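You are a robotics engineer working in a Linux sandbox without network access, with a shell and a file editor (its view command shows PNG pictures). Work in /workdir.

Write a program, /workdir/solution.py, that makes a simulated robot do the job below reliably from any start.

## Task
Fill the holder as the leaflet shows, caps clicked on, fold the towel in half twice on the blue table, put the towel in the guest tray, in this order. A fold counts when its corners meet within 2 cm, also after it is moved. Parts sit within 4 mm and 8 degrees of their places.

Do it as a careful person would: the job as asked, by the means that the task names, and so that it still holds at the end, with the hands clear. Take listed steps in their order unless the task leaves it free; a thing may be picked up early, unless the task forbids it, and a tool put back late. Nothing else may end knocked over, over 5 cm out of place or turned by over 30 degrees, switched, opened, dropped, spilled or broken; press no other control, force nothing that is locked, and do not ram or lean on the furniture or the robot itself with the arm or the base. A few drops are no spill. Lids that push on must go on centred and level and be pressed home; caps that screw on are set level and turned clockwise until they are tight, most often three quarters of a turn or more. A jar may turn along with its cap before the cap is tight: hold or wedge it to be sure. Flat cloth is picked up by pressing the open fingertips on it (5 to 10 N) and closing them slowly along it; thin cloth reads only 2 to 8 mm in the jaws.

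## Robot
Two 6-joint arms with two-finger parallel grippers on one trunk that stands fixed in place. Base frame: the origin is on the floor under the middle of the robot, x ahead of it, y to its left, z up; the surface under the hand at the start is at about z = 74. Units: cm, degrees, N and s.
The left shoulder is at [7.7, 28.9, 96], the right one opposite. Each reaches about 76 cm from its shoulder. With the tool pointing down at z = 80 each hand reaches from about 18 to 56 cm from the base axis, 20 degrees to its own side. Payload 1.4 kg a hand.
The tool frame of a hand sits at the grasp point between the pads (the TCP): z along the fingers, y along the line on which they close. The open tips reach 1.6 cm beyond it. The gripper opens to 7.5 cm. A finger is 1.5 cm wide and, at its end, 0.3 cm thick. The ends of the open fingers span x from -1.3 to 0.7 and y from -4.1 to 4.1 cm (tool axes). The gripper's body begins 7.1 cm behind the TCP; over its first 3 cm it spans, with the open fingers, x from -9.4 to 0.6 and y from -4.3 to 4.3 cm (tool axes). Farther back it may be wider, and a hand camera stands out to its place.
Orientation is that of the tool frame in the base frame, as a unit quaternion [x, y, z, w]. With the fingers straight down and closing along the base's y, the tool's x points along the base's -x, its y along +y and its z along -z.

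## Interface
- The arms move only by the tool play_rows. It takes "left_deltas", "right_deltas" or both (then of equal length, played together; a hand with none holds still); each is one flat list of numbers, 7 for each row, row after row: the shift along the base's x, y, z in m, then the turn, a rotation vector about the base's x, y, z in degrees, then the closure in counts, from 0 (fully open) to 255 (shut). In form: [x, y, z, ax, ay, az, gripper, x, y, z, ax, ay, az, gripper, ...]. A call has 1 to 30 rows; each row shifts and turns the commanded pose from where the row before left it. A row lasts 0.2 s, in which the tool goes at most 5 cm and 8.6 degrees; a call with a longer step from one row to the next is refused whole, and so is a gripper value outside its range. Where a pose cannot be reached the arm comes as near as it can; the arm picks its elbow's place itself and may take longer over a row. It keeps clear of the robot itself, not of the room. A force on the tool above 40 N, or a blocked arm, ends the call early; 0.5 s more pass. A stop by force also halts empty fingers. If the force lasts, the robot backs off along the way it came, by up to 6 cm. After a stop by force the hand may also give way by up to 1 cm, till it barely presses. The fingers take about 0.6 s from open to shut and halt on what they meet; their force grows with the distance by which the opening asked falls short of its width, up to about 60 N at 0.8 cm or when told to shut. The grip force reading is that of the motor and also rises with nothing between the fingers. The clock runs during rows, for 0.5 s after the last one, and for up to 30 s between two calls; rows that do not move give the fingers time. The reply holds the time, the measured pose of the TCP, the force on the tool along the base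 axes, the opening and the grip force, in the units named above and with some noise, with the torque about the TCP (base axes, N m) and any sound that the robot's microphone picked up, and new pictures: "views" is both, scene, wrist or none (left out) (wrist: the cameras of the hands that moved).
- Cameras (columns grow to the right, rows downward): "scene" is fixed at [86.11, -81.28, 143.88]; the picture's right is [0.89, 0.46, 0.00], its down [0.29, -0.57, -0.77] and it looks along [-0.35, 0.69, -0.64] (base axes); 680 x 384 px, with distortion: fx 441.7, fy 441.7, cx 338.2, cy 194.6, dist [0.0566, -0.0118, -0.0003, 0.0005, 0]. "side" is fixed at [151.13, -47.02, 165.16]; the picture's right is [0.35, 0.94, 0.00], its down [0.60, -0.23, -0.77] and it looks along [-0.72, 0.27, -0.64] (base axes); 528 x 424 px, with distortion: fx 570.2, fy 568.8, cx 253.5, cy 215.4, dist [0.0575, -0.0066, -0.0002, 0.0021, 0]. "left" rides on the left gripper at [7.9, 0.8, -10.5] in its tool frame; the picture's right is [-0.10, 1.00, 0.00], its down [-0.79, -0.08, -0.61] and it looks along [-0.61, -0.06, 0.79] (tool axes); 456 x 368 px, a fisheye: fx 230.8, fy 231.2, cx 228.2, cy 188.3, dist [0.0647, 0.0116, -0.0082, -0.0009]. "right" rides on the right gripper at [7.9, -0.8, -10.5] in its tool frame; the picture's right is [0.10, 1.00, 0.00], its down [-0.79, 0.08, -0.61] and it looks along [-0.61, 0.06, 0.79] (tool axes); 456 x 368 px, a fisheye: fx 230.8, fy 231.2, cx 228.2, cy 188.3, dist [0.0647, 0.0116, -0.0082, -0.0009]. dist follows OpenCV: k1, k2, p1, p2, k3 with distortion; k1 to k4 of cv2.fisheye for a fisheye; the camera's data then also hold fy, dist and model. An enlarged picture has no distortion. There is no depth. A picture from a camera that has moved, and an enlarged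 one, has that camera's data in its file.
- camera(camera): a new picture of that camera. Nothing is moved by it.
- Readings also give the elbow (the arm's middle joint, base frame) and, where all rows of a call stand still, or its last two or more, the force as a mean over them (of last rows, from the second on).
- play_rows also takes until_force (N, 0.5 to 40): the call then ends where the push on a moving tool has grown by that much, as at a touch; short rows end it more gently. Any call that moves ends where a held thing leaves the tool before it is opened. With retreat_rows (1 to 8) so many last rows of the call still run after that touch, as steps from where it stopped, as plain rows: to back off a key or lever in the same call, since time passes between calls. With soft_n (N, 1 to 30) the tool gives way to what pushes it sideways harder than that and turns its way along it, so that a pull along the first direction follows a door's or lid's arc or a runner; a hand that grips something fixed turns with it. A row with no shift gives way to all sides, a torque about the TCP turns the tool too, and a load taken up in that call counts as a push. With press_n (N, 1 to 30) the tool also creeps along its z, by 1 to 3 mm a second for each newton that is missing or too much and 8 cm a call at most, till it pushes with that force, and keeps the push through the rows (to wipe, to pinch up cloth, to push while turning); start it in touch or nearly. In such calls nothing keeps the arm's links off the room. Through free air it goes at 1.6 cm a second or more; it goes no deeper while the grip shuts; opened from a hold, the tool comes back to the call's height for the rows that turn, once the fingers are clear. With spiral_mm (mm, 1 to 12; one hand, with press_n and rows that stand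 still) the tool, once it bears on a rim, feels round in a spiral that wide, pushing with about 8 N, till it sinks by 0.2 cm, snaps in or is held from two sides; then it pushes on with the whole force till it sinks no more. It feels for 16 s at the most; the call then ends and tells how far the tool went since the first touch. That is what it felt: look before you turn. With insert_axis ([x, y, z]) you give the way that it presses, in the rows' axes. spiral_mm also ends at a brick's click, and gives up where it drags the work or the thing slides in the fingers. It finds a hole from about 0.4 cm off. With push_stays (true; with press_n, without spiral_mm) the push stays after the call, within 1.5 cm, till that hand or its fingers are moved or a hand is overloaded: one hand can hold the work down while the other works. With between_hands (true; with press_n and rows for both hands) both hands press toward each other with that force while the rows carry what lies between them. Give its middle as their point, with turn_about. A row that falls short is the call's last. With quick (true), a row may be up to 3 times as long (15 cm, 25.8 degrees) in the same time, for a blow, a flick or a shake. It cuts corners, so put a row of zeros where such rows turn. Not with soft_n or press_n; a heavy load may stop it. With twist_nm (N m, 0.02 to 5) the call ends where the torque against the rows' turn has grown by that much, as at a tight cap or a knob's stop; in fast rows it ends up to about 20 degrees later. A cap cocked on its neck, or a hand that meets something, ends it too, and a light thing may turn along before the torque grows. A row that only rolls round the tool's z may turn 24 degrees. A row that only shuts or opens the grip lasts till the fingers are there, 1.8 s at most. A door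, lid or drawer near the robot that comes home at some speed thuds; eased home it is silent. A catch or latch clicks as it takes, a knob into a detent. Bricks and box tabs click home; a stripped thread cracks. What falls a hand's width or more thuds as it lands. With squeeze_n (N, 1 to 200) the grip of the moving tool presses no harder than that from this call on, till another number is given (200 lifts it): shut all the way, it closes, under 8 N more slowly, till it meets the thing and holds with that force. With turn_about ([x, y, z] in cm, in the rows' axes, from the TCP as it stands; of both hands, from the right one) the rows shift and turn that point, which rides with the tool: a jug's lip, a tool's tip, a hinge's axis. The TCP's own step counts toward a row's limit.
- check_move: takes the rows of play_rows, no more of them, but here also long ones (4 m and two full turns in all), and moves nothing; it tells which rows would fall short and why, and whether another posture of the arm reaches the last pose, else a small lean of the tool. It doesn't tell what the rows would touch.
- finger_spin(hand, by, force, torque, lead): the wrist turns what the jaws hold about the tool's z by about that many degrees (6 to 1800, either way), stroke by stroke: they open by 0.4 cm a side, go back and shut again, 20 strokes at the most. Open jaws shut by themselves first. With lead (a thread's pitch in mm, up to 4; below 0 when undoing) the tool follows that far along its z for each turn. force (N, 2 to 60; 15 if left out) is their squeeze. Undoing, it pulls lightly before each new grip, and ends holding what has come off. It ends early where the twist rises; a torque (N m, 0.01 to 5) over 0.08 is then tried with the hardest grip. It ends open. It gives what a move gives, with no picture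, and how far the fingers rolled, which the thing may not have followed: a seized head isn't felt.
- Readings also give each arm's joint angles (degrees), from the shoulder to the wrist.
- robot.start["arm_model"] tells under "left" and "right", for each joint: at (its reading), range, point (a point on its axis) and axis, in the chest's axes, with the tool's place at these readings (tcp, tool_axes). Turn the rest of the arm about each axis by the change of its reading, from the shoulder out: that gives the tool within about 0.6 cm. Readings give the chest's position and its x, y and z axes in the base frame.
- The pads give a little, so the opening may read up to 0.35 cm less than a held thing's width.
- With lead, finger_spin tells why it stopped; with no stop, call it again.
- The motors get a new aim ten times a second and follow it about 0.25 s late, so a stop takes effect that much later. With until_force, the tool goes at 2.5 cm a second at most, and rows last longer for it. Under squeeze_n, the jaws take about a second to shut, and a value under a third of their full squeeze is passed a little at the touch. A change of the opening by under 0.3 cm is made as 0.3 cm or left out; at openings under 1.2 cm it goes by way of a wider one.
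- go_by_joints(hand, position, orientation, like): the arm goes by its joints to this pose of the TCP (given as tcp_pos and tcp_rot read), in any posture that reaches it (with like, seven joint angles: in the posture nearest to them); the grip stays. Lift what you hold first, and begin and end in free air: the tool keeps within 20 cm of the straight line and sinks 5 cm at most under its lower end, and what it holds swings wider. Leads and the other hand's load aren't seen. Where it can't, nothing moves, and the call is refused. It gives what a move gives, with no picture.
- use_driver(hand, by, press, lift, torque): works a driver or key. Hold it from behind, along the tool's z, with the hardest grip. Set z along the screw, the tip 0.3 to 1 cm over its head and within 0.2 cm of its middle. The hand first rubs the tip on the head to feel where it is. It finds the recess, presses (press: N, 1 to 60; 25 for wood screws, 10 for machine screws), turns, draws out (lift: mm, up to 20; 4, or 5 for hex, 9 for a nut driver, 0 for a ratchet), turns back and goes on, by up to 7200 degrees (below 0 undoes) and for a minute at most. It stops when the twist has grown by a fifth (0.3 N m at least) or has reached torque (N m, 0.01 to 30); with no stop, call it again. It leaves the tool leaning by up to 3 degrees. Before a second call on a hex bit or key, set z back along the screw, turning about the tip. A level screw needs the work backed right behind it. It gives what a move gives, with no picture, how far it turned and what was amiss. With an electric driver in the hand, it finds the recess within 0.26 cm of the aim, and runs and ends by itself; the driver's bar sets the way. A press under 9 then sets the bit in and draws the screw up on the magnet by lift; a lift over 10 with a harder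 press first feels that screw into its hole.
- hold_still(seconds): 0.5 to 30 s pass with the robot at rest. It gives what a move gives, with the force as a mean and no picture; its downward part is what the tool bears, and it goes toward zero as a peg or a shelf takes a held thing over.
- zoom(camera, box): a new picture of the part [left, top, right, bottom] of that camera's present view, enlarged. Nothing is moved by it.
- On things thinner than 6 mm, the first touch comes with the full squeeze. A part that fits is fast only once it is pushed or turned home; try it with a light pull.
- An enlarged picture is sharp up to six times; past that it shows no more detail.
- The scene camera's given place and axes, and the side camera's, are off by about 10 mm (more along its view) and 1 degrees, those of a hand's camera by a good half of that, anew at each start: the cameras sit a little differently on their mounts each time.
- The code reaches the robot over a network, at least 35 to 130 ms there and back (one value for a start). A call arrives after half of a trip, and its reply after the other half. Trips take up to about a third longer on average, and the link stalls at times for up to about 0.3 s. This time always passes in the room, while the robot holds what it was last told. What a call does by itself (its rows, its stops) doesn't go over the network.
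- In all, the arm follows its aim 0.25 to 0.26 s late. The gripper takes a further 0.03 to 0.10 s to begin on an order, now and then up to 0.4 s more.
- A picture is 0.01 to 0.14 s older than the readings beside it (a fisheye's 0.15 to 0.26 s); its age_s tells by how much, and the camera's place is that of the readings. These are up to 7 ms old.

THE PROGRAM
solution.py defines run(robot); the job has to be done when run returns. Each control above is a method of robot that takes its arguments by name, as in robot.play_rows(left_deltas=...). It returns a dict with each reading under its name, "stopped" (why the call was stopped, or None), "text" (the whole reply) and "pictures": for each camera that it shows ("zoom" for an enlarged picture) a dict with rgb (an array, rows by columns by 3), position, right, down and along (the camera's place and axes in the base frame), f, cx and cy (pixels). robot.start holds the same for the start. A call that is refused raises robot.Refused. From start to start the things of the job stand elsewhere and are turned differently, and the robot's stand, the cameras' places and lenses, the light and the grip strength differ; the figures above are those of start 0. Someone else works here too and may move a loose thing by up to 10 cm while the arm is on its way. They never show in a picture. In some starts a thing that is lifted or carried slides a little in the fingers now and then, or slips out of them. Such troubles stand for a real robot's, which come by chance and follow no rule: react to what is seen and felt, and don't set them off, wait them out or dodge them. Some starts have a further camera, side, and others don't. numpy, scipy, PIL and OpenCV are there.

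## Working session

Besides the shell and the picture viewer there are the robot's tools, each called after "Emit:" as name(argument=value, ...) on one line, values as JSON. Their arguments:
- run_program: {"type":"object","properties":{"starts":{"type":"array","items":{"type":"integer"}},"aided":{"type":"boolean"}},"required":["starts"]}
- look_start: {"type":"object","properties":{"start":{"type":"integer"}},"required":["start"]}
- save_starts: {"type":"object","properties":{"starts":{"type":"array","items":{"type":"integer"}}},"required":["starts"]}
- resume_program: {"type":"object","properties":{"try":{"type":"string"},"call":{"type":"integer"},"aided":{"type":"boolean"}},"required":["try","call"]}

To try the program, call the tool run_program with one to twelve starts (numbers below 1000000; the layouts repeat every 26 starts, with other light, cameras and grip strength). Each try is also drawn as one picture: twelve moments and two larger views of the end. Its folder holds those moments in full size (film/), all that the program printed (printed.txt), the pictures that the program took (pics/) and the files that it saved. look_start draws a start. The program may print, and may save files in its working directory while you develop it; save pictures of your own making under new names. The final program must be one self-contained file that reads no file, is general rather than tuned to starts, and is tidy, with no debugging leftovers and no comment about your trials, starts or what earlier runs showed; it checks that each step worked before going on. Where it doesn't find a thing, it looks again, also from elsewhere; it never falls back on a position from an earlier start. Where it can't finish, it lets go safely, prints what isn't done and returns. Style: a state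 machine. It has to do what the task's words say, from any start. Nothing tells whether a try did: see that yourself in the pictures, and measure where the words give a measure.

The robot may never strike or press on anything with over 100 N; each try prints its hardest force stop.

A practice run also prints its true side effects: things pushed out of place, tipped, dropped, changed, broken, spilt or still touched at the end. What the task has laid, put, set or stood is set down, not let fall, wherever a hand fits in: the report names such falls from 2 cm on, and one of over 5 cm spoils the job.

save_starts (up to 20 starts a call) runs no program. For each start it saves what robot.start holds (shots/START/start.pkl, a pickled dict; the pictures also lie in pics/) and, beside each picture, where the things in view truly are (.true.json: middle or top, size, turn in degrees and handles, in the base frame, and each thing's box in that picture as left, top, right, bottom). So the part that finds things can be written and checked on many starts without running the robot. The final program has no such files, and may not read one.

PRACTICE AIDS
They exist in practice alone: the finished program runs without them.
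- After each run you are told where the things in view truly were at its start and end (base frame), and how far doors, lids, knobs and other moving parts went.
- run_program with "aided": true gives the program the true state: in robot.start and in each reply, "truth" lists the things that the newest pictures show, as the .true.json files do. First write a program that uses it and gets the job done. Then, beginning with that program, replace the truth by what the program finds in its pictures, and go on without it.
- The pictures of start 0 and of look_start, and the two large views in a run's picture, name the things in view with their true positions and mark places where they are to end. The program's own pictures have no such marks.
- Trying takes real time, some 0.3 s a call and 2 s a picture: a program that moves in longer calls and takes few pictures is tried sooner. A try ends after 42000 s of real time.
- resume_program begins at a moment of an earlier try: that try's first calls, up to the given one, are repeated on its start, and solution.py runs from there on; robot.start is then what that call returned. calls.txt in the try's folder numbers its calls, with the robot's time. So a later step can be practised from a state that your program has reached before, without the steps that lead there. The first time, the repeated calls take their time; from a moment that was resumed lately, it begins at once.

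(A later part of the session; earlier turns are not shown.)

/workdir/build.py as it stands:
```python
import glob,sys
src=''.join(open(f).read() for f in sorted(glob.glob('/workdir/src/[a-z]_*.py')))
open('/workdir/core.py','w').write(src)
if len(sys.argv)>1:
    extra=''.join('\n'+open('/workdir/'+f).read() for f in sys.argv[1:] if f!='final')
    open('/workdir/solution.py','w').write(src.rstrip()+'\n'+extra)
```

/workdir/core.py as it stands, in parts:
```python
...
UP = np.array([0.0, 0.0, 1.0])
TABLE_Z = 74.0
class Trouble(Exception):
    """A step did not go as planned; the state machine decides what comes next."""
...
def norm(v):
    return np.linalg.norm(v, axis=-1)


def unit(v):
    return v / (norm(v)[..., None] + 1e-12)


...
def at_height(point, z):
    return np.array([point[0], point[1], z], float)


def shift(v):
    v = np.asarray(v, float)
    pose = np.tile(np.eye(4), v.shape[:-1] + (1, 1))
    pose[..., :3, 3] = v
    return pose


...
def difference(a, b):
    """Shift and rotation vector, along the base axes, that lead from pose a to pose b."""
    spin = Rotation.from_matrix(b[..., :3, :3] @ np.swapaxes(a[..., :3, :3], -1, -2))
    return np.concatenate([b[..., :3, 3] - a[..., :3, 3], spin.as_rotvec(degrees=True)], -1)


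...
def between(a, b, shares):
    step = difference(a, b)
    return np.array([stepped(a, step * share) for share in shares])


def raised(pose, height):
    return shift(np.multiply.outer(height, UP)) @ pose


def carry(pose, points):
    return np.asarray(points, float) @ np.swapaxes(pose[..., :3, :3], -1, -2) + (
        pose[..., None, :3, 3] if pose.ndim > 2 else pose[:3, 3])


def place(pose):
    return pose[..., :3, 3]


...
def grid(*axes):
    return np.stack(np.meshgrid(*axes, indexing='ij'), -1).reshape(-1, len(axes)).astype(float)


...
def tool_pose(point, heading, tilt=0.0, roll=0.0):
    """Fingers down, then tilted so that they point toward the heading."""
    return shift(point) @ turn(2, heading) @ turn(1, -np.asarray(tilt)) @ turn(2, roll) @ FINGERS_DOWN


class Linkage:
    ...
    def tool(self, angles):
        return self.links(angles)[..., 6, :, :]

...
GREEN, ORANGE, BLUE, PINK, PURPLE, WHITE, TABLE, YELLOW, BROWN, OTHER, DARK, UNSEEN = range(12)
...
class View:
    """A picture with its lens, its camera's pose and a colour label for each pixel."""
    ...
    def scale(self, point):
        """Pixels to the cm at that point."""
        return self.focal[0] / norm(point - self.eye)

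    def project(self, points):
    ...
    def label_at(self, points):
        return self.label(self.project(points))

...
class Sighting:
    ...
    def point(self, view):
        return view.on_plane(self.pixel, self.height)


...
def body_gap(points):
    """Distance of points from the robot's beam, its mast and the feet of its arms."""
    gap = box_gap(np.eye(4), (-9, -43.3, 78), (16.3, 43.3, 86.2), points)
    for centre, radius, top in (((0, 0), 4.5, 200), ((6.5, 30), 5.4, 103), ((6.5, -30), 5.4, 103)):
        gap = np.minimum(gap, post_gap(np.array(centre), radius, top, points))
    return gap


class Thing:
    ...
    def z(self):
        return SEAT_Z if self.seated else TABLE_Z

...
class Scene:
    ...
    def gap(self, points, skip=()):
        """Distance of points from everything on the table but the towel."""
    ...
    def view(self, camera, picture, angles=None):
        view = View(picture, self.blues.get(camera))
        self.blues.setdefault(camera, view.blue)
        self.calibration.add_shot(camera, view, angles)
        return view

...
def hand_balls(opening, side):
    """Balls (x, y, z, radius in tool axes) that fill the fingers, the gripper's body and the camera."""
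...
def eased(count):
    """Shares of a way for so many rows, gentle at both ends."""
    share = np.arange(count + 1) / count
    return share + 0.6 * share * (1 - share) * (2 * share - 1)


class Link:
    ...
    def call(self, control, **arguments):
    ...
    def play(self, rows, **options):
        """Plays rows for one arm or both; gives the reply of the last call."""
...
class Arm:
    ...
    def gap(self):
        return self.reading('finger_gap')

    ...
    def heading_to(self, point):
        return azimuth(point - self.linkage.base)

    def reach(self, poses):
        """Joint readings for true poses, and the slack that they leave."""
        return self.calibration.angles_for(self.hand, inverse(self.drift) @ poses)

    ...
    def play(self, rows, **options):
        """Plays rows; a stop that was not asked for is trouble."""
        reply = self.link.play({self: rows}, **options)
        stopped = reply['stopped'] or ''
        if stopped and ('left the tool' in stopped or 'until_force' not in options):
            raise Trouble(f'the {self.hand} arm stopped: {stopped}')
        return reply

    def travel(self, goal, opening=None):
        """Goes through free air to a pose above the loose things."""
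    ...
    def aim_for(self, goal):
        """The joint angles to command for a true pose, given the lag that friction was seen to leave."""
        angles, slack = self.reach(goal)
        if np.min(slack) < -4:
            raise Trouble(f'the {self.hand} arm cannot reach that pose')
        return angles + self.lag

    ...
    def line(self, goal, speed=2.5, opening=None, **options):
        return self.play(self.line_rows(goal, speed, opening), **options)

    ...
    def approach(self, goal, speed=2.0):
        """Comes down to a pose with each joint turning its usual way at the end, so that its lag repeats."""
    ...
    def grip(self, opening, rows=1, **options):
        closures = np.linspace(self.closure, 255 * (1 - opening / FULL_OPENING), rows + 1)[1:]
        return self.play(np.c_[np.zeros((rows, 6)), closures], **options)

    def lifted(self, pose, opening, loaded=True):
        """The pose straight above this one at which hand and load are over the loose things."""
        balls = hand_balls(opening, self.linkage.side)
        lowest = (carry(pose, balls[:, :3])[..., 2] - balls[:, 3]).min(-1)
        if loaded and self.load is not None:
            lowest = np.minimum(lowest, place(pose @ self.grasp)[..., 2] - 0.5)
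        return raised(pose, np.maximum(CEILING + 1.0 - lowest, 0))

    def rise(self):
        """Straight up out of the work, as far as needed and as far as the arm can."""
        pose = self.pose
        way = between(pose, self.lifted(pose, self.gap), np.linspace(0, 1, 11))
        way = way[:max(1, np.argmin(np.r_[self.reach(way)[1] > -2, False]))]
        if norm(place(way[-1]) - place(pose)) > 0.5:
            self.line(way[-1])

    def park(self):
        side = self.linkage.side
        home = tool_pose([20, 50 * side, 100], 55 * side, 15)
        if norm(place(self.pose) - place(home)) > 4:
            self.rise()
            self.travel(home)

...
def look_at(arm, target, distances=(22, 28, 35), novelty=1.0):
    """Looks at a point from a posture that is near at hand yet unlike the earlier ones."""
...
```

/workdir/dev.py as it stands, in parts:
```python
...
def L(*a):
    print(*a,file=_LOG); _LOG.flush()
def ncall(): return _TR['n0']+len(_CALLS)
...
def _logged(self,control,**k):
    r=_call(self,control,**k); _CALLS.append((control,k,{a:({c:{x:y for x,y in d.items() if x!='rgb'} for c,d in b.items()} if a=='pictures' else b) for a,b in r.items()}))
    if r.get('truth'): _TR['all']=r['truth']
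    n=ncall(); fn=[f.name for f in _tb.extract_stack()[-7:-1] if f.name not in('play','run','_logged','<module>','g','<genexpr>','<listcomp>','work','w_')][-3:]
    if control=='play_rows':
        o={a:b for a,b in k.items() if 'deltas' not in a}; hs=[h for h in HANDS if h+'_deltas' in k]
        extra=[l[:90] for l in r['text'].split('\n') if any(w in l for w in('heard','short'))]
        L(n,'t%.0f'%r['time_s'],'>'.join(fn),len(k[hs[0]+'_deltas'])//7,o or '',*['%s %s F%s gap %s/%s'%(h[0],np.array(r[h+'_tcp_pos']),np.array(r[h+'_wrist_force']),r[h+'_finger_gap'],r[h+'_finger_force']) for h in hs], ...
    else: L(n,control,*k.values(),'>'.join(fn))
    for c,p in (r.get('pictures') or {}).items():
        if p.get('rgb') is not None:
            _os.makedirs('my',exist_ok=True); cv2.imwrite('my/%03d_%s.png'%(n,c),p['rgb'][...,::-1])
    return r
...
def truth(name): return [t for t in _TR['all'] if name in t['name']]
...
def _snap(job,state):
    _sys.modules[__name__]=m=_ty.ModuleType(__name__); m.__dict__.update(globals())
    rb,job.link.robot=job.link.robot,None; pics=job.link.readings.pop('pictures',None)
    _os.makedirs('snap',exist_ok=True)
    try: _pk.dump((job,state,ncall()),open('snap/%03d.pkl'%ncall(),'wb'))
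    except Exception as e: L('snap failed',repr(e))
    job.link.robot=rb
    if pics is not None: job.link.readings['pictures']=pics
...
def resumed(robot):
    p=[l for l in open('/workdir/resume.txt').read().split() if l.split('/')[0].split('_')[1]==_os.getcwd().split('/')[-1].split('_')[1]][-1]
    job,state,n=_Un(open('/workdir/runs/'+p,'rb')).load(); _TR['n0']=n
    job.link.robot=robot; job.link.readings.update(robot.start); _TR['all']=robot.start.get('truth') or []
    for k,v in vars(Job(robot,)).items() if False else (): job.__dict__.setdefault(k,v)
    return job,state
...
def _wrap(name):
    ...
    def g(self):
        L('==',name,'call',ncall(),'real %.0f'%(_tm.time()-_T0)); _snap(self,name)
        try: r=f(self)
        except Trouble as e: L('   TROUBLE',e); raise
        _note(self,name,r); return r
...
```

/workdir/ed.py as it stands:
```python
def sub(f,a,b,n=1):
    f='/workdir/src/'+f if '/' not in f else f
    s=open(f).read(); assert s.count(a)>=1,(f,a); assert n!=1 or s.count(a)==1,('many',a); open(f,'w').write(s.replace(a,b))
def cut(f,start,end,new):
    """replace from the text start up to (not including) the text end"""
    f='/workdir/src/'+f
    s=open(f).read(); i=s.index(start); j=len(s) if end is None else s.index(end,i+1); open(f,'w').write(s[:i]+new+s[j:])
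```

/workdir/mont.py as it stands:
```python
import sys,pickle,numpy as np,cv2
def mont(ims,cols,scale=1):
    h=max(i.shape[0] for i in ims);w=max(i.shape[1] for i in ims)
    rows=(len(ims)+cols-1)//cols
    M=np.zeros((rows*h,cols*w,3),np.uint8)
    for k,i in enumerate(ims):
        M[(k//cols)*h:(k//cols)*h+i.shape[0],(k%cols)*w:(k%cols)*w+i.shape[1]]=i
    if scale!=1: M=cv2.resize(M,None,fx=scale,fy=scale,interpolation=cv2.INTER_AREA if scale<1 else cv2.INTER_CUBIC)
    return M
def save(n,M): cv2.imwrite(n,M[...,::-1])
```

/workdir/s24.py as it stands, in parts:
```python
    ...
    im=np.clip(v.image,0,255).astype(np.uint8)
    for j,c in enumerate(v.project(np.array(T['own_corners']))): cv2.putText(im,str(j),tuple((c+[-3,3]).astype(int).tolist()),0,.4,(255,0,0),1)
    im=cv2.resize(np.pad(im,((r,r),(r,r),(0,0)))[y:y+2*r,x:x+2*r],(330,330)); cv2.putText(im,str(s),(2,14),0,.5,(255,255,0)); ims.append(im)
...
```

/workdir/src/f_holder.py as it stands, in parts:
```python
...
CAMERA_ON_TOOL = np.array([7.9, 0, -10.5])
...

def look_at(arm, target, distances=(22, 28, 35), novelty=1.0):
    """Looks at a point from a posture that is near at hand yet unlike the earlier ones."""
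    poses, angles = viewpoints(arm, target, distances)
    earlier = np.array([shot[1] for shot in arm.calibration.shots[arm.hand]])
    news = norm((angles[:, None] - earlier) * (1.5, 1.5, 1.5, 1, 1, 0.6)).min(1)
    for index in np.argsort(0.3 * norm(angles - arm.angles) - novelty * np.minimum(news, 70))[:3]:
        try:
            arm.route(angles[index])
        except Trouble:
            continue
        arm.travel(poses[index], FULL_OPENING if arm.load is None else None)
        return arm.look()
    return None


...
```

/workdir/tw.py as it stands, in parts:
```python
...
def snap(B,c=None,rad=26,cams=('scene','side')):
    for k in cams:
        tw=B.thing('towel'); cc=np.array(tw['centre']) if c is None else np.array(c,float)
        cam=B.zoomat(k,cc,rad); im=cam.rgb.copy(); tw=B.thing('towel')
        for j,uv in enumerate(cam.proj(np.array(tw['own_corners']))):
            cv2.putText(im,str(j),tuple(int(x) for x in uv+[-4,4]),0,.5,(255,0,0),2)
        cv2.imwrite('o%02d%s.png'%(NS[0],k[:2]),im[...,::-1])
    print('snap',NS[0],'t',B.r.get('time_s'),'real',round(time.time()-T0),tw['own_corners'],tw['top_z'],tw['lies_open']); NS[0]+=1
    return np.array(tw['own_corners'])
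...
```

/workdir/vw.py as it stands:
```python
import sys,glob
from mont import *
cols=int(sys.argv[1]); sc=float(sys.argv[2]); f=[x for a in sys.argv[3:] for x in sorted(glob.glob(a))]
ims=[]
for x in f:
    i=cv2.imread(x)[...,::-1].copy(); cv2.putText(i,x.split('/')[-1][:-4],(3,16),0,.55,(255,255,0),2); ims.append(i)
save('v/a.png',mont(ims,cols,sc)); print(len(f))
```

View /workdir/v/a.png

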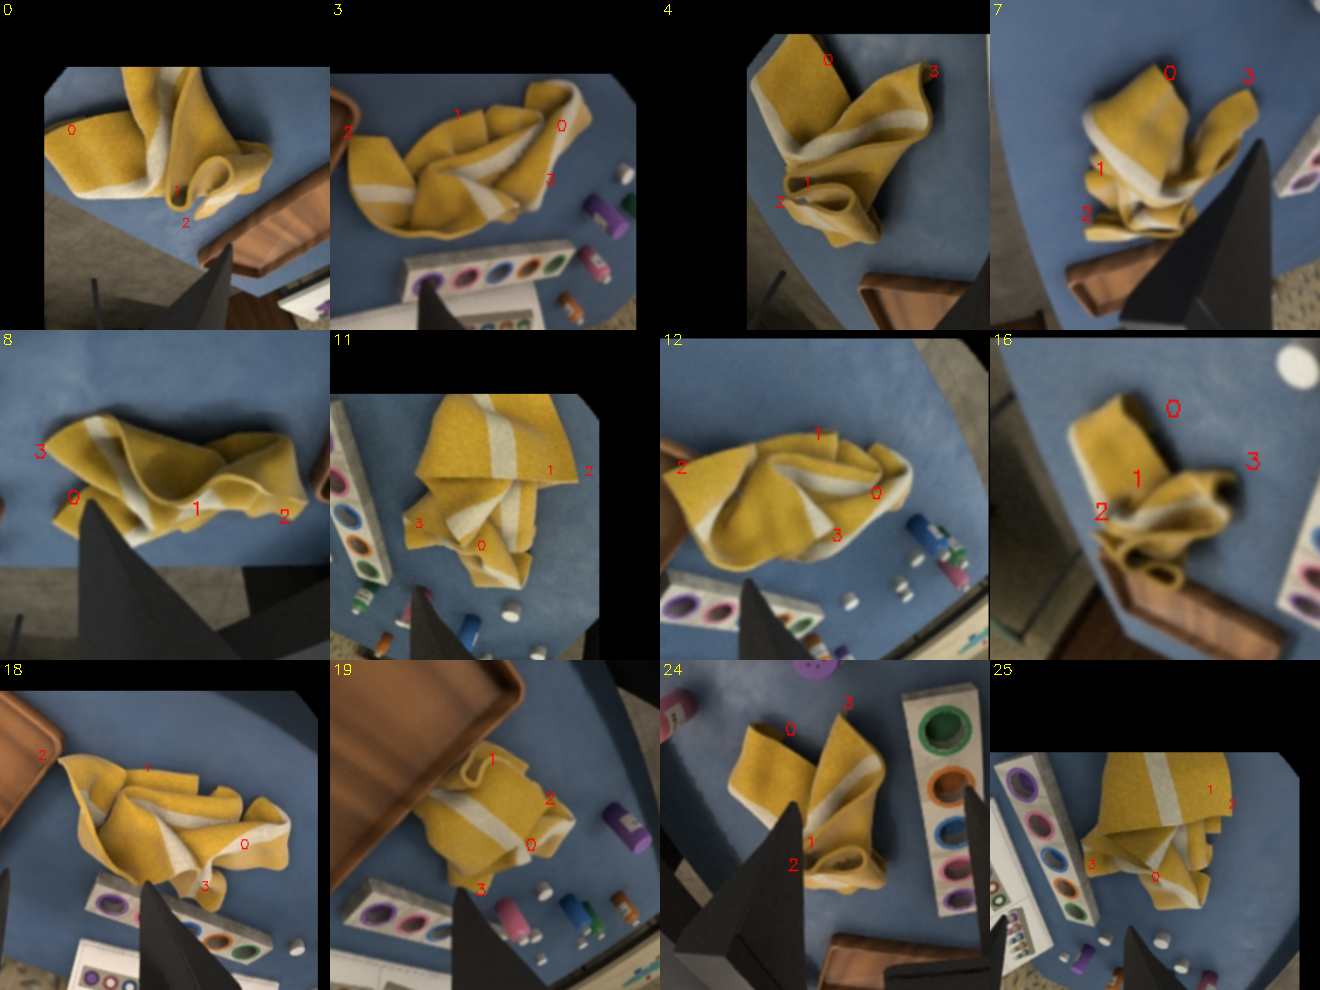

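```bash
cd /workdir
cat > src/g_towel.py <<'E'
# ---------------------------------------------------------------------------------------------
# The towel: seeing it, pinching it and leading it
# ---------------------------------------------------------------------------------------------

LONG, SHORT = 34.0, 26.0
DIAGONAL = np.hypot(LONG, SHORT)
CLOTH_Z = TABLE_Z + 0.35
NIP = np.array([0.2, 0.0, 1.6])
CELL = 0.25


def disc(radius):
    return cv2.getStructuringElement(cv2.MORPH_ELLIPSE, (2 * round(radius / CELL) + 1,) * 2)


class Footprint:
    """The towel from above, as the part of a plane that all pictures show covered by it."""

    def __init__(self, scene, views, around, z=CLOTH_Z, reach=40):
        axis = np.arange(-reach, reach, CELL)
        self.cells = grid(axis + around[0], axis + around[1], [z]).reshape(len(axis), len(axis), 3)
        labels = np.array([view.label_at(self.cells) for view in views])
        self.seen = (labels < DARK).any(0)
        bare = (labels == TABLE).any(0)
        yellow = ((labels == YELLOW).sum(0) > 0.4 * (labels < DARK).sum(0)) & ~bare
        yellow = cv2.morphologyEx(yellow.astype(np.uint8), cv2.MORPH_OPEN, disc(0.25))
        cloth = cv2.morphologyEx(yellow, cv2.MORPH_CLOSE, disc(2.0)) & ~bare
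        count, parts, stats, _ = cv2.connectedComponentsWithStats(cloth)
        self.mask = ndimage.binary_fill_holes(parts == (1 + stats[1:, 4].argmax() if count > 1 else -1))
        self.points = self.cells[self.mask]
        self.area = len(self.points) * CELL ** 2


def nip_pose(point, heading, tilt):
    """The tool's pose with the fingertips at this point."""
    return tool_pose(point, heading, tilt) @ shift(-NIP)


def nip_of(pose):
    return place(pose @ shift(NIP))


def postures(arm, points, heading, tilt, leeway=60):
    """For each point, the free stance (heading, tilt) nearest to the wanted one, and what it costs."""
    options = grid(np.linspace(-leeway, leeway, 9), np.arange(-30, 85, 7.5))
    stance = options + np.multiply.outer(heading + 0 * points[:, 0], (1, 0))[:, None]
    poses = nip_pose(np.repeat(points[:, None], len(options), 1), stance[..., 0], stance[..., 1])
    slack = arm.reach(poses)[1]
    cost = (abs(options[:, 0]) / 30 + abs(options[:, 1] - np.reshape(tilt, (-1, 1))) / 30 + 8 / np.clip(slack, 0.5, 16))
    cost[slack < 1.5] = np.inf
    balls = hand_balls(0, arm.linkage.side)
    balls = balls[balls[:, 2] < -3][::2]
    centres = carry(poses[slack >= 1.5], balls[:, :3])
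    room = np.minimum(np.minimum(arm.scene.gap(centres), body_gap(centres) - 1.5), centres[..., 2] - TABLE_Z - 0.5)
    room = (room - balls[:, 3]).min(-1)
    cost[slack >= 1.5] += np.where(room > 0.3, 1 / np.clip(room, 0.3, 3), np.inf)
    best = cost.argmin(1)
    return stance[np.arange(len(points)), best], cost.min(1)


def glide(paths, speed=3.0, **options):
    """Leads the fingertips of one hand or both through points, each with its stance, in step."""
    count = len(next(iter(paths.values())))
    ways = {}
    for arm, path in paths.items():
        keys = np.concatenate([[arm.command], arm.linkage.tool(arm.aim_for(nip_pose(path[:, :3], path[:, 3], path[:, 4])))])
        ways[arm] = keys @ shift(NIP)
    steps = np.array([difference(keys[:-1], keys[1:]) for keys in ways.values()])
    time = np.r_[0, np.cumsum(np.maximum(norm(steps[..., :3]) / speed, norm(steps[..., 3:]) / 7).max(0) + 1e-6)]
    moments = np.interp(eased(int(np.ceil(1.32 * time[-1]))) * time[-1], time, np.arange(count + 1))
    legs = np.minimum(moments.astype(int), count - 1)
    rows = {arm: arm.rows(np.array([between(keys[leg], keys[leg + 1], [moment - leg])[0] for leg, moment in zip(legs, moments)])
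                          @ shift(-NIP)) for arm, keys in ways.items()}
    reply = next(iter(paths)).link.play(rows, **options)
    if reply['stopped'] and 'until_force' not in options:
        raise Trouble(f'the hands stopped: {reply["stopped"]}')


def pinch(arm, point, stance, opening=3.5, press=6):
    """Presses the open fingertips on the cloth and closes them slowly. Tells whether they hold it."""
    pose = nip_pose(at_height(point, CLOTH_Z), *stance)
    arm.travel(arm.lifted(pose, opening), opening)
    arm.approach(raised(pose, 1.5))
    arm.line(raised(pose, -1.0), 0.5, until_force=4)
    arm.grip(0, 8, press_n=press, insert_axis=[0, 0, -1], squeeze_n=200)
    arm.grip(0, 2)
    return arm.gap > 0.1
E
cat > xh.py <<'E'
# experiment helpers
def TC(): return np.array(truth('towel')[0]['own_corners'])
def tell(tag):
    t=truth('towel')[0]; c=TC(); L('  #',tag,c.tolist(),'open',t['lies_open'],'top',t['top_z'],'d',[round(norm(c[i]-c[j]),1) for i,j in((0,1),(1,2),(2,3),(3,0),(0,2),(1,3))])
_N=[0]
def shot(job,tag,c=None,r=28,cams=('side',)):
    for cam in cams:
        if cam not in job.scene.calibration.shots: cam='scene'
        p=_FIX.setdefault(cam,None) or job.link.call('camera',camera=cam)['pictures'][cam]; _FIX[cam]=p
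        v=View(p); cc=np.array(truth('towel')[0]['centre']) if c is None else np.array(c,float); px=v.project(cc); s=r*v.scale(cc)
        box=np.clip(np.r_[px-s,px+s],0,np.r_[v.size,v.size]); z=job.link.call('zoom',camera=cam,box=[int(b) for b in box])['pictures']['zoom']
        im=z['rgb'].copy(); vz=View(z)
        for j,uv in enumerate(vz.project(TC())): cv2.putText(im,str(j),tuple(int(x) for x in uv+[-4,4]),0,.5,(255,0,0),2)
        cv2.imwrite('o%02d_%s_%s.png'%(_N[0],tag,cam[:2]),im[...,::-1])
    _N[0]+=1; tell(tag)
_FIX={}
def mark(job,name):
    L('==',name,'call',ncall(),'real %.0f'%(_tm.time()-_T0)); _snap(job,name)
def route(arm,pts,heading=None,tilt=15,leeway=60):
    pts=np.array(pts,float); h=arm.heading_to(pts) if heading is None else heading
    st,c=postures(arm,pts,h,tilt,leeway); L('    path',arm.hand,np.c_[pts,st,c].round(1).tolist())
    return np.c_[pts,st]
def survey_towel(job,tag,arms=None):
    c=at_height(truth('towel')[0]['centre'],TABLE_Z); views=[]
    for arm in arms or job.arms:
        arm.other.park(); arm.rise()
        v=look_at(arm,c,(35,40),0.0)
        if v: views.append(v)
    f=Footprint(job.scene,views,c); _pk.dump((views,TC()),open('fp_%s.pkl'%tag,'wb')); tell(tag+' area %.0f'%f.area)
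    cv2.imwrite('m_%s.png'%tag,(f.mask*255).astype(np.uint8)[::-1,::-1])
    return f
def lin(a,b,n=4): return np.linspace(np.array(a,float),np.array(b,float),n+1)[1:]
def hang_lay(job,arm,start,end):
    p=nip_of(arm.pose); top=at_height(start,TABLE_Z+45)
    glide({arm:route(arm,np.r_[lin(p,at_height(p,TABLE_Z+45),5),lin(at_height(p,TABLE_Z+45),top,2)])},4)
    shot(job,'hang',top-20*UP)
    glide({arm:route(arm,lin(top,at_height(end,TABLE_Z+1.5),6))},3)
    arm.grip(3); arm.rise(); shot(job,'laid')
E
cat > x1.py <<'E'
def main(robot):
    job,state=resumed(robot); sc=job.scene; Lf,Rt=job.arms
    x=place(sc.table)[0]+17
    f=survey_towel(job,'a')
    tip=f.points[f.points[:,1].argmax()]; near_=f.points[norm(f.points-tip)<5].mean(0); p=tip+2.8*unit(near_-tip)
    Rt.park(); Lf.rise()
    L('held',pinch(Lf,p,route(Lf,[p])[0,3:]))
    hang_lay(job,Lf,(x,-8),(x,40))
    mark(job,'one')
    f=survey_towel(job,'b')
    tip=f.points[f.points[:,1].argmin()]; near_=f.points[norm(f.points-tip)<5].mean(0); p=tip+2.8*unit(near_-tip)
    Rt.park(); Lf.rise()
    L('held',pinch(Lf,p,route(Lf,[p])[0,3:]))
    hang_lay(job,Lf,(x,-16),(x,32))
    f=survey_towel(job,'c')
    mark(job,'two')
E
cat > resume.txt <<'E'
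023_start25/snap/251.pkl
023_start29/snap/243.pkl
023_start38/snap/303.pkl
023_start45/snap/223.pkl
E
python build.py dev.py xh.py x1.py; ls runs/023_start{25,29,38,45}/snap | tail -3
```

```text
201.pkl
210.pkl
223.pkl
```

Emit:
resume_program(try="023_start29", call=243, aided=true)

```text
start 29: the program ran to its end; ended at 390 s after 6 calls; force stops 0; side effects: none; picture: runs/026_start29/film.png
truly, at the start (base frame, cm): mini shampoo bottle middle [51.7, 18.0, 77.6], turned 176.0 degrees; mini hair oil bottle middle [76.4, 18.5, 77.6], turned 27.0 degrees; mini body wash bottle middle [32.2, 11.8, 77.6], turned 161.0 degrees; mini lotion bottle middle [62.8, 14.0, 77.6], turned -108.0 degrees; talc shaker middle [52.3, 7.5, 77.3], turned 70.0 degrees; bottle cap middle [45.7, 26.6, 74.8], turned -64.0 degrees; bottle cap middle [54.1, 23.5, 74.8], turned 90.0 degrees; bottle cap middle [52.6, 38.8, 74.8], turned -158.0 degrees; bottle cap middle [46.7, 10.9, 74.8], turned 67.0 degrees; towel middle [46.9, -14.5, 76.3], its own corners [[43.2, -5.2, 74.3], [43.0, -18.4, 74.3], [44.2, -27.9, 74.3], [49.9, -3.7, 74.3]], 26% lying open; blue table top [64.0, -7.0, 74.0], turned -90.0 degrees; tray top [48.1, -42.3, 74.5], turned -119.0 degrees; guest tray middle [48.1, -42.3, 75.4], turned -119.0 degrees; bottle holder middle [62.5, -7.0, 75.2], turned -90.0 degrees
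truly, at the end (base frame, cm): mini shampoo bottle middle [62.5, 4.3, 78.4], turned 166.0 degrees; mini hair oil bottle middle [62.4, -1.3, 78.4], turned 36.0 degrees; mini body wash bottle middle [62.6, -7.1, 78.4], turned 132.0 degrees; mini lotion bottle middle [62.6, -12.6, 78.4], turned -145.0 degrees; talc shaker middle [62.6, -18.2, 78.1], turned 58.0 degrees; bottle cap middle [62.6, -7.1, 81.9], turned -93.0 degrees; bottle cap middle [62.4, -1.3, 81.9], turned 69.0 degrees; bottle cap middle [62.5, 4.3, 81.9], turned 166.0 degrees; bottle cap middle [62.6, -12.6, 81.9], turned 39.0 degrees; towel middle [46.9, -14.6, 76.1], its own corners [[43.2, -5.2, 74.3], [42.9, -18.6, 74.3], [44.2, -28.0, 74.3], [49.9, -3.6, 74.3]], 27% lying open; blue table top [64.0, -7.0, 74.0], turned -90.0 degrees; tray top [48.1, -42.3, 74.5], turned -119.0 degrees; guest tray middle [48.1, -42.3, 75.4], turned -119.0 degrees; bottle holder middle [62.5, -7.0, 75.2], turned -90.0 degrees
_pickle.PicklingError: Can't pickle <class '<run_path>.View'>: import of module '<run_path>' failed
```

```bash
cd /workdir && python - <<'E'
import re
s=open('xh.py').read()
s=s.replace("_pk.dump((views,TC()),open('fp_%s.pkl'%tag,'wb'))","dump((job.scene,views,TC()),'fp_%s.pkl'%tag)")
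s=s.replace("_FIX={}\n","_FIX={}\ndef dump(o,f):\n    _sys.modules[__name__]=m=_ty.ModuleType(__name__); m.__dict__.update(globals()); _pk.dump(o,open(f,'wb'))\n")
open('xh.py','w').write(s)
E
python build.py dev.py xh.py x1.py; head -12 runs/026_start29/log.txt | cut -c1-200
```

```text
244 t379 survey_towel>rise>line 1  l [61.75  4.6  85.89] F[-0.7  0.9 -0.9] gap 3.48/0.1 
245 t381 look_at>travel>pass_through 6  l [44.2   1.09 91.65] F[ 2.2 -0.6  0.6] gap 7.47/0.1 
246 camera left survey_towel>look_at>look
247 t386 park>travel>pass_through 22  l [ 20.3   50.78 100.24] F[0.5 0.7 0.7] gap 7.47/0.1 
248 t390 look_at>travel>pass_through 13  r [ 34.82 -29.76  95.46] F[-0.3  0.1  0.3] gap 7.47/0.0 
249 camera right survey_towel>look_at>look
Traceback (most recent call last):
  File "solution.py", line 2109, in run
    try: main(robot)
         ~~~~^^^^^^^
  File "solution.py", line 2156, in main
    f=survey_towel(job,'a')
```

Emit:
resume_program(try="023_start29", call=243, aided=true)

```text
start 29: the program ran to its end; ended at 407 s after 11 calls; force stops 0; side effects: guest towel is still touched; picture: runs/027_start29/film.png
truly, at the start (base frame, cm): mini shampoo bottle middle [51.7, 18.0, 77.6], turned 176.0 degrees; mini hair oil bottle middle [76.4, 18.5, 77.6], turned 27.0 degrees; mini body wash bottle middle [32.2, 11.8, 77.6], turned 161.0 degrees; mini lotion bottle middle [62.8, 14.0, 77.6], turned -108.0 degrees; talc shaker middle [52.3, 7.5, 77.3], turned 70.0 degrees; bottle cap middle [45.7, 26.6, 74.8], turned -64.0 degrees; bottle cap middle [54.1, 23.5, 74.8], turned 90.0 degrees; bottle cap middle [52.6, 38.8, 74.8], turned -158.0 degrees; bottle cap middle [46.7, 10.9, 74.8], turned 67.0 degrees; towel middle [46.9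, -14.5, 76.3], its own corners [[43.2, -5.2, 74.3], [43.0, -18.4, 74.3], [44.2, -27.9, 74.3], [49.9, -3.7, 74.3]], 26% lying open; blue table top [64.0, -7.0, 74.0], turned -90.0 degrees; tray top [48.1, -42.3, 74.5], turned -119.0 degrees; guest tray middle [48.1, -42.3, 75.4], turned -119.0 degrees; bottle holder middle [62.5, -7.0, 75.2], turned -90.0 degrees
truly, at the end (base frame, cm): mini shampoo bottle middle [62.5, 4.3, 78.4], turned 166.0 degrees; mini hair oil bottle middle [62.4, -1.3, 78.4], turned 36.0 degrees; mini body wash bottle middle [62.6, -7.1, 78.4], turned 132.0 degrees; mini lotion bottle middle [62.6, -12.6, 78.4], turned -145.0 degrees; talc shaker middle [62.6, -18.2, 78.1], turned 58.0 degrees; bottle cap middle [62.6, -7.1, 81.9], turned -93.0 degrees; bottle cap middle [62.4, -1.3, 81.9], turned 69.0 degrees; bottle cap middle [62.5, 4.3, 81.9], turned 166.0 degrees; bottle cap middle [62.6, -12.6, 81.9], turned 39.0 degrees; towel middle [47.1, -14.6, 76.0], its own corners [[43.5, -5.6, 74.3], [42.9, -18.6, 74.3], [44.2, -28.0, 74.3], [49.9, -3.6, 74.3]], 26% lying open; blue table top [64.0, -7.0, 74.0], turned -90.0 degrees; tray top [48.1, -42.3, 74.5], turned -119.0 degrees; bottle holder middle [62.5, -7.0, 75.2], turned -90.0 degrees; guest tray middle [48.1, -42.3, 75.4], turned -119.0 degrees; leaflet middle [78.0, -17.2, 87.3], turned -87.0 degrees
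<run_path>.Trouble: the left arm stopped: stopped in row 7 (left hand): the held thing left the tool; the commanded pose is now the measured one
```

```bash
cd /workdir && tail -n +7 runs/027_start29/log.txt | grep -v "^  File\|^    [a-zA-Z~]\|\^" | cut -c1-250; ls runs/027_start29 runs/027_start29/film; python vw.py 3 1 runs/027_start29/my/24*.png runs/027_start29/m_a.png runs/027_start29/film/11*.png
```

```text
  # a area 341 [[43.2, -5.2, 74.3], [42.9, -18.6, 74.3], [44.2, -28.0, 74.3], [49.9, -3.6, 74.3]] open 0.27 top 81.2 d [13.4, 9.5, 25.1, 6.9, 22.8, 16.6]
250 t393 park>travel>pass_through 13  r [ 20.3  -50.33 100.84] F[ 0.2  0.5 -1.1] gap 7.47/0.1 
251 t400 pinch>travel>pass_through 28  l [40.5  -6.48 85.85] F[-1.9  2.1  0.1] gap 3.48/0.1 
252 t402 main>pinch>approach 8  l [40.62 -6.74 77.96] F[-1.7  0.6  0. ] gap 3.48/0.0 
      approach [ 0.08 -0.15 -0.04  0.21  0.14 -0.14]
253 t404 main>pinch>line 7 {'until_force': 4} l [40.72 -6.98 77.53] F[-0.5  0.7  0.9] gap 3.48/0.1 stopped in row 7 (left hand): the force on the tool changed by as much as w
254 t407 main>pinch>grip 8 {'press_n': 6, 'insert_axis': [0, 0, -1], 'squeeze_n': 200} l [41.   -7.45 77.22] F[0.1 0.3 0.9] gap 0.54/5.8 stopped in row 7 (left hand): the held thing left the tool; the commanded p
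Traceback (most recent call last):
<run_path>.Trouble: the left arm stopped: stopped in row 7 (left hand): the held thing left the tool; the commanded pose is now the measured one

runs/027_start29:
calls.pkl
calls.txt
film
film.png
fp_a.pkl
log.txt
m_a.png
my
pics
printed.txt
solution.py
start.pkl

runs/027_start29/film:
00_378s.png
01_378s.png
02_378s.png
03_400s.png
04_400s.png
05_400s.png
06_400s.png
07_400s.png
08_400s.png
09_407s.png
10_407s.png
11_407s.png
4
```

View /workdir/v/a.png

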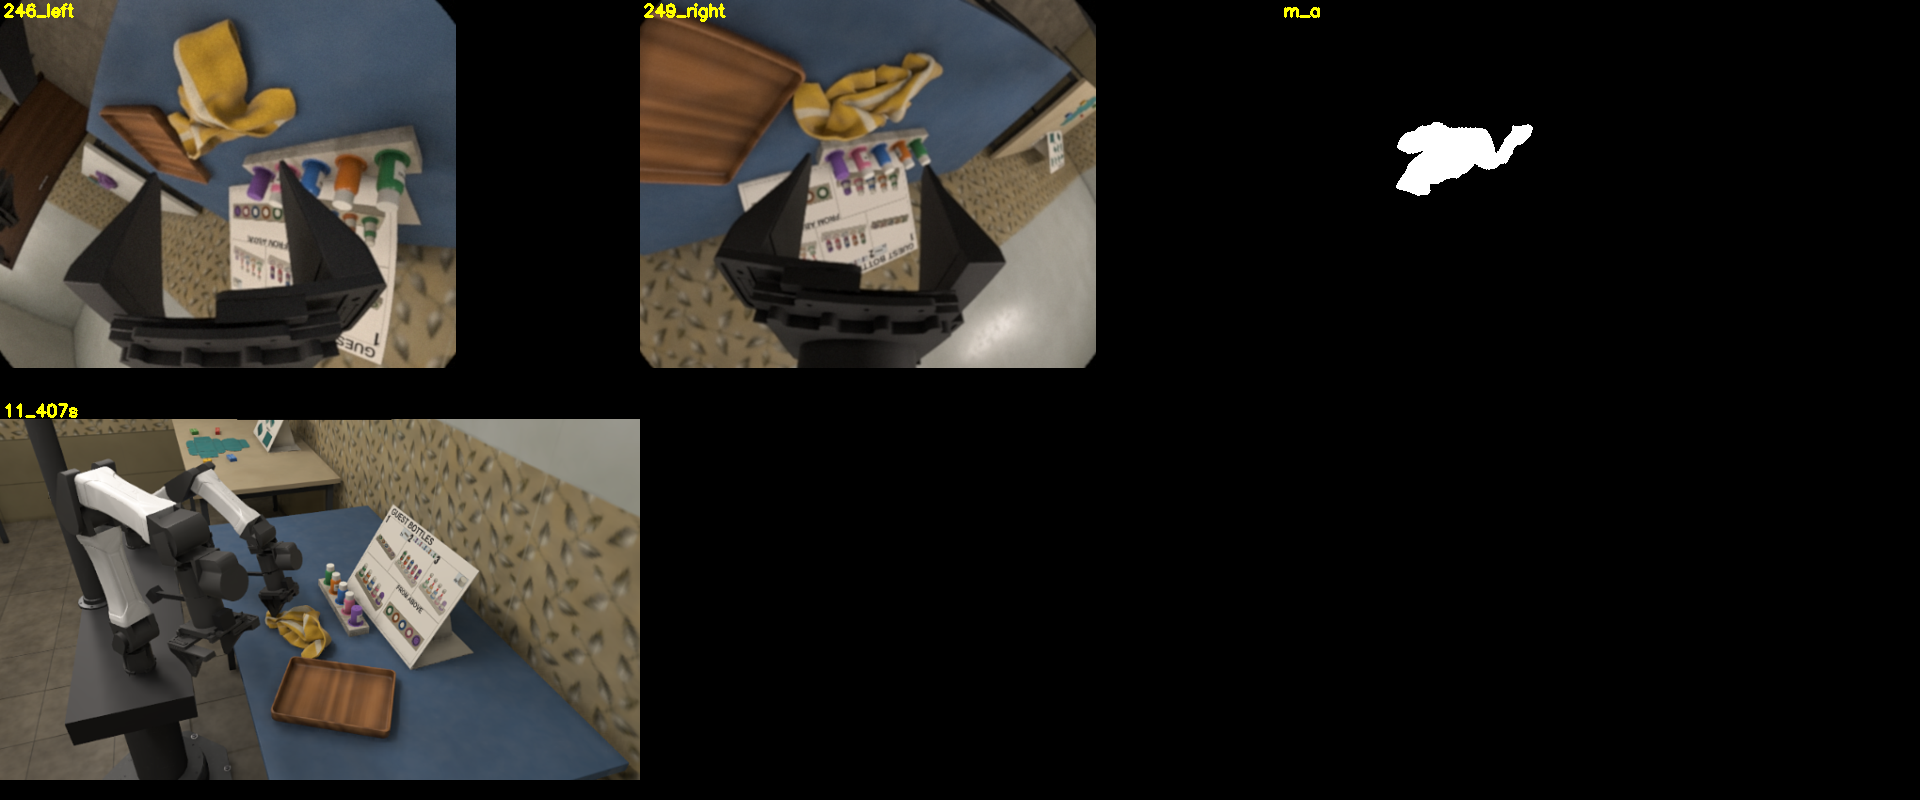

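```bash
cd /workdir && cat > e1.py <<'E'
from ed import *
sub('g_towel.py','''    arm.line(raised(pose, -1.0), 0.5, until_force=4)
    arm.grip(0, 8, press_n=press, insert_axis=[0, 0, -1], squeeze_n=200)
    arm.grip(0, 2)
    return arm.gap > 0.1
''','''    arm.line(raised(pose, -0.1), 0.7)
    arm.grip(opening, 3, press_n=press, insert_axis=[0, 0, -1], squeeze_n=200)
    for rows in (8, 2):
        arm.link.play({arm: np.c_[np.zeros((rows, 6)), np.linspace(arm.closure, 255, rows + 1)[1:]]},
                      **(dict(press_n=press, insert_axis=[0, 0, -1]) if rows > 2 else {}))
    return arm.gap > 0.1
''')
sub('f_holder.py','def look_at(arm, target, distances=(22, 28, 35), novelty=1.0):','def look_at(arm, target, distances=(22, 28, 35), novelty=1.0, steep=0.0):')
sub('f_holder.py','''    for index in np.argsort(0.3 * norm(angles - arm.angles) - novelty * np.minimum(news, 70))[:3]:''','''    slant = np.degrees(np.arccos(unit(place(poses @ shift(CAMERA_ON_TOOL)) - target)[:, 2]))
    for index in np.argsort(0.3 * norm(angles - arm.angles) - novelty * np.minimum(news, 70) + steep * slant)[:3]:''')
sub('/workdir/xh.py','(35,40),0.0)','(30,35),0.0,2.0)')
E
python e1.py; python build.py dev.py xh.py x1.py
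```

```text
(no output)
```

Emit:
resume_program(try="023_start29", call=243, aided=true)

```text
start 29: the program ran to its end; ended at 497 s after 45 calls; force stops 0; side effects: none; picture: runs/028_start29/film.png
truly, at the start (base frame, cm): mini shampoo bottle middle [51.7, 18.0, 77.6], turned 176.0 degrees; mini hair oil bottle middle [76.4, 18.5, 77.6], turned 27.0 degrees; mini body wash bottle middle [32.2, 11.8, 77.6], turned 161.0 degrees; mini lotion bottle middle [62.8, 14.0, 77.6], turned -108.0 degrees; talc shaker middle [52.3, 7.5, 77.3], turned 70.0 degrees; bottle cap middle [45.7, 26.6, 74.8], turned -64.0 degrees; bottle cap middle [54.1, 23.5, 74.8], turned 90.0 degrees; bottle cap middle [52.6, 38.8, 74.8], turned -158.0 degrees; bottle cap middle [46.7, 10.9, 74.8], turned 67.0 degrees; towel middle [46.9, -14.5, 76.3], its own corners [[43.2, -5.2, 74.3], [43.0, -18.4, 74.3], [44.2, -27.9, 74.3], [49.9, -3.7, 74.3]], 26% lying open; blue table top [64.0, -7.0, 74.0], turned -90.0 degrees; tray top [48.1, -42.3, 74.5], turned -119.0 degrees; guest tray middle [48.1, -42.3, 75.4], turned -119.0 degrees; bottle holder middle [62.5, -7.0, 75.2], turned -90.0 degrees
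truly, at the end (base frame, cm): mini shampoo bottle middle [62.6, 4.3, 78.4], turned 166.0 degrees; mini hair oil bottle middle [62.4, -1.3, 78.4], turned 36.0 degrees; mini body wash bottle middle [62.7, -7.1, 78.4], turned 132.0 degrees; mini lotion bottle middle [62.6, -12.6, 78.4], turned -145.0 degrees; talc shaker middle [62.6, -18.3, 78.1], turned 58.0 degrees; bottle cap middle [62.7, -7.1, 81.9], turned -93.0 degrees; bottle cap middle [62.4, -1.3, 81.9], turned 69.0 degrees; bottle cap middle [62.6, 4.3, 81.9], turned 166.0 degrees; bottle cap middle [62.6, -12.6, 81.9], turned 38.0 degrees; towel middle [42.9, 10.6, 74.8], its own corners [[44.4, 3.9, 74.3], [25.2, 20.4, 74.5], [42.0, 32.3, 77.9], [42.0, -6.1, 75.5]], 59% lying open; blue table top [64.0, -7.0, 74.0], turned -90.0 degrees; tray top [48.1, -42.3, 74.5], turned -119.0 degrees; bottle holder middle [62.5, -7.0, 75.2], turned -90.0 degrees
```

```bash
cd /workdir && grep -v "approach\|park\|look" runs/028_start29/log.txt | cut -c1-330;  python vw.py 4 0.8 'runs/028_start29/o*.png' 'runs/028_start29/m_[bc].png' runs/028_start29/my/28[4-8]*{left,right}.png
```

```text
244 t379 survey_towel>rise>line 1  l [61.75  4.6  85.87] F[-1.2  0.7  0.8] gap 3.48/0.1 
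  # a area 301 [[43.2, -5.2, 74.3], [42.9, -18.6, 74.3], [44.2, -28.0, 74.3], [49.9, -3.6, 74.3]] open 0.27 top 81.2 d [13.4, 9.5, 25.1, 6.9, 22.8, 16.6]
    path left [[41.2, -5.9, 74.3, -45.6, 15.0, 0.8]]
251 t403 pinch>travel>pass_through 27  l [40.82 -5.96 85.9 ] F[-0.6  0.7  0.1] gap 3.48/0.1 
253 t406 main>pinch>line 4  l [40.9  -6.35 76.84] F[-1.2  2.1  3. ] gap 3.48/0.0 
254 t408 main>pinch>grip 3 {'press_n': 6, 'insert_axis': [0, 0, -1], 'squeeze_n': 200} l [40.91 -6.36 76.83] F[-0.9  1.1  3.4] gap 3.48/0.0 
255 t411 _run_code>main>pinch 8 {'press_n': 6, 'insert_axis': [0, 0, -1]} l [41.19 -6.8  76.65] F[-0.8 -0.6  5.6] gap 0.39/60.2 
256 t412 _run_code>main>pinch 2  l [41.2  -6.79 76.65] F[-1.5 -0.1  5. ] gap 0.39/60.1 
held True
    path left [[41.6, -6.7, 83.4, -45.9, 22.5, 1.1], [41.6, -6.7, 92.3, -45.9, 30.0, 1.3], [41.6, -6.7, 101.2, -45.9, 37.5, 1.6], [41.6, -6.7, 110.1, -45.9, 52.5, 2.1], [41.6, -6.7, 119.0, -45.9, 67.5, 2.6], [43.0, -7.3, 119.0, -45.3, 67.5, 2.6], [44.4, -8.0, 119.0, -44.7, 67.5, 2.7]]
257 t416 main>hang_lay>glide 16  l [ 42.64  -5.7  118.13] F[-1.2  0.6 -2.3] gap 0.39/59.6 
258 camera side main>hang_lay>shot
259 zoom side [125, 0, 382, 248] main>hang_lay>shot
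  # hang [[41.8, -4.3, 110.2], [41.2, -11.3, 82.9], [53.0, -9.3, 80.8], [45.7, -1.6, 105.5]] open 0.11 top 119.6 d [28.2, 12.2, 26.9, 6.7, 31.9, 25.0]
    path left [[44.4, 0.0, 111.8, -38.0, 52.5, 2.1], [44.4, 8.0, 104.5, -29.8, 30.0, 1.4], [44.4, 16.0, 97.2, -20.1, 15.0, 0.8], [44.4, 24.0, 90.0, -8.9, 15.0, 0.8], [44.4, 32.0, 82.8, 3.0, 15.0, 0.8], [44.4, 40.0, 75.5, 14.6, 15.0, 0.8]]
260 t423 main>hang_lay>glide 29  l [43.92 40.67 76.33] F[-1.  -1.6  5.9] gap 0.39/60.2 
261 t424 main>hang_lay>grip 1  l [43.85 41.2  76.24] F[-1.  0.  5.] gap 3.0/0.1 
262 t425 hang_lay>rise>line 5  l [43.13 41.72 83.39] F[ 0.5 -0.6 -0.3] gap 3.0/0.0 
263 zoom side [149, 163, 431, 424] main>hang_lay>shot
  # laid [[37.2, 41.2, 74.7], [36.6, 5.2, 74.3], [59.0, 2.4, 74.8], [48.3, 33.2, 74.3]] open 0.63 top 76.8 d [36.0, 22.6, 32.6, 13.7, 44.5, 30.3]
== one call 263 real 103
264 t426 survey_towel>rise>line 1  l [42.55 42.45 83.89] F[-0.8 -0.2  0.2] gap 3.0/0.0 
  # b area 656 [[37.2, 41.2, 74.7], [36.6, 5.2, 74.3], [59.0, 2.4, 74.8], [48.3, 33.2, 74.3]] open 0.63 top 76.8 d [36.0, 22.6, 32.6, 13.7, 44.5, 30.3]
    path left [[58.6, 4.0, 74.4, -26.3, 37.5, 1.9]]
271 t450 pinch>travel>pass_through 26  l [57.67  4.75 86.07] F[-1.1  0.5  0.2] gap 3.45/0.0 
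273 t454 main>pinch>line 4  l [57.97  4.54 78.06] F[-7.   3.2  7.9] gap 3.45/0.0 
274 t455 main>pinch>grip 3 {'press_n': 6, 'insert_axis': [0, 0, -1], 'squeeze_n': 200} l [57.97  4.52 78.07] F[-5.6  2.2  8.3] gap 3.45/0.1 
275 t467 _run_code>main>pinch 8 {'press_n': 6, 'insert_axis': [0, 0, -1]} l [58.26  4.21 77.72] F[-2.9  2.3  6.1] gap 0.24/28.0 
276 t468 _run_code>main>pinch 2  l [58.26  4.21 77.72] F[-3.1  1.2  6.6] gap 0.24/28.3 
held True
    path left [[58.9, 3.7, 84.3, -26.4, 37.5, 1.6], [58.9, 3.7, 93.0, -26.4, 45.0, 1.8], [58.9, 3.7, 101.7, -26.4, 52.5, 2.1], [58.9, 3.7, 110.3, -26.4, 67.5, 2.6], [58.9, 3.7, 119.0, -26.4, 75.0, 3.0], [51.6, -6.1, 119.0, -38.4, 75.0, 2.9], [44.4, -16.0, 119.0, -50.2, 75.0, 3.1]]
277 t473 main>hang_lay>glide 23  l [ 43.17 -13.93 118.17] F[-1.4  1.  -1.3] gap 0.24/28.4 
278 zoom side [122, 0, 362, 224] main>hang_lay>shot
  # hang [[44.7, -3.8, 74.6], [50.2, -19.2, 97.1], [45.0, -17.1, 116.4], [37.2, -16.2, 77.9]] open 0.15 top 116.8 d [27.8, 20.1, 39.3, 14.9, 43.9, 23.4]
    path left [[44.4, -8.0, 111.8, -44.7, 60.0, 2.3], [44.4, 0.0, 104.5, -38.0, 37.5, 1.6], [44.4, 8.0, 97.2, -29.8, 15.0, 1.1], [44.4, 16.0, 90.0, -20.1, 15.0, 0.8], [44.4, 24.0, 82.8, -8.9, 15.0, 0.8], [44.4, 32.0, 75.5, 3.0, 15.0, 0.8]]
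279 t480 main>hang_lay>glide 29  l [44.59 31.99 76.18] F[-1.3 -1.3  5.2] gap 0.24/28.4 
280 t481 main>hang_lay>grip 1  l [44.66 31.84 76.36] F[-0.8 -0.4 -0.5] gap 2.94/0.1 
281 t483 hang_lay>rise>line 5  l [44.22 32.01 83.3 ] F[ 1.5  0.3 -0.6] gap 2.94/0.0 
282 zoom side [158, 129, 416, 387] main>hang_lay>shot
  # laid [[44.4, 3.9, 74.3], [25.2, 20.4, 74.5], [42.0, 32.3, 77.9], [42.0, -6.1, 75.5]] open 0.59 top 77.9 d [25.3, 20.9, 38.5, 10.4, 28.7, 31.4]
283 t484 survey_towel>rise>line 1  l [43.89 32.17 83.69] F[-0.3 -0.4  0. ] gap 2.94/0.1 
  # c area 612 [[44.4, 3.9, 74.3], [25.2, 20.4, 74.5], [42.0, 32.3, 77.9], [42.0, -6.1, 75.5]] open 0.59 top 77.9 d [25.3, 20.9, 38.5, 10.4, 28.7, 31.4]
== two call 288 real 227
8
```

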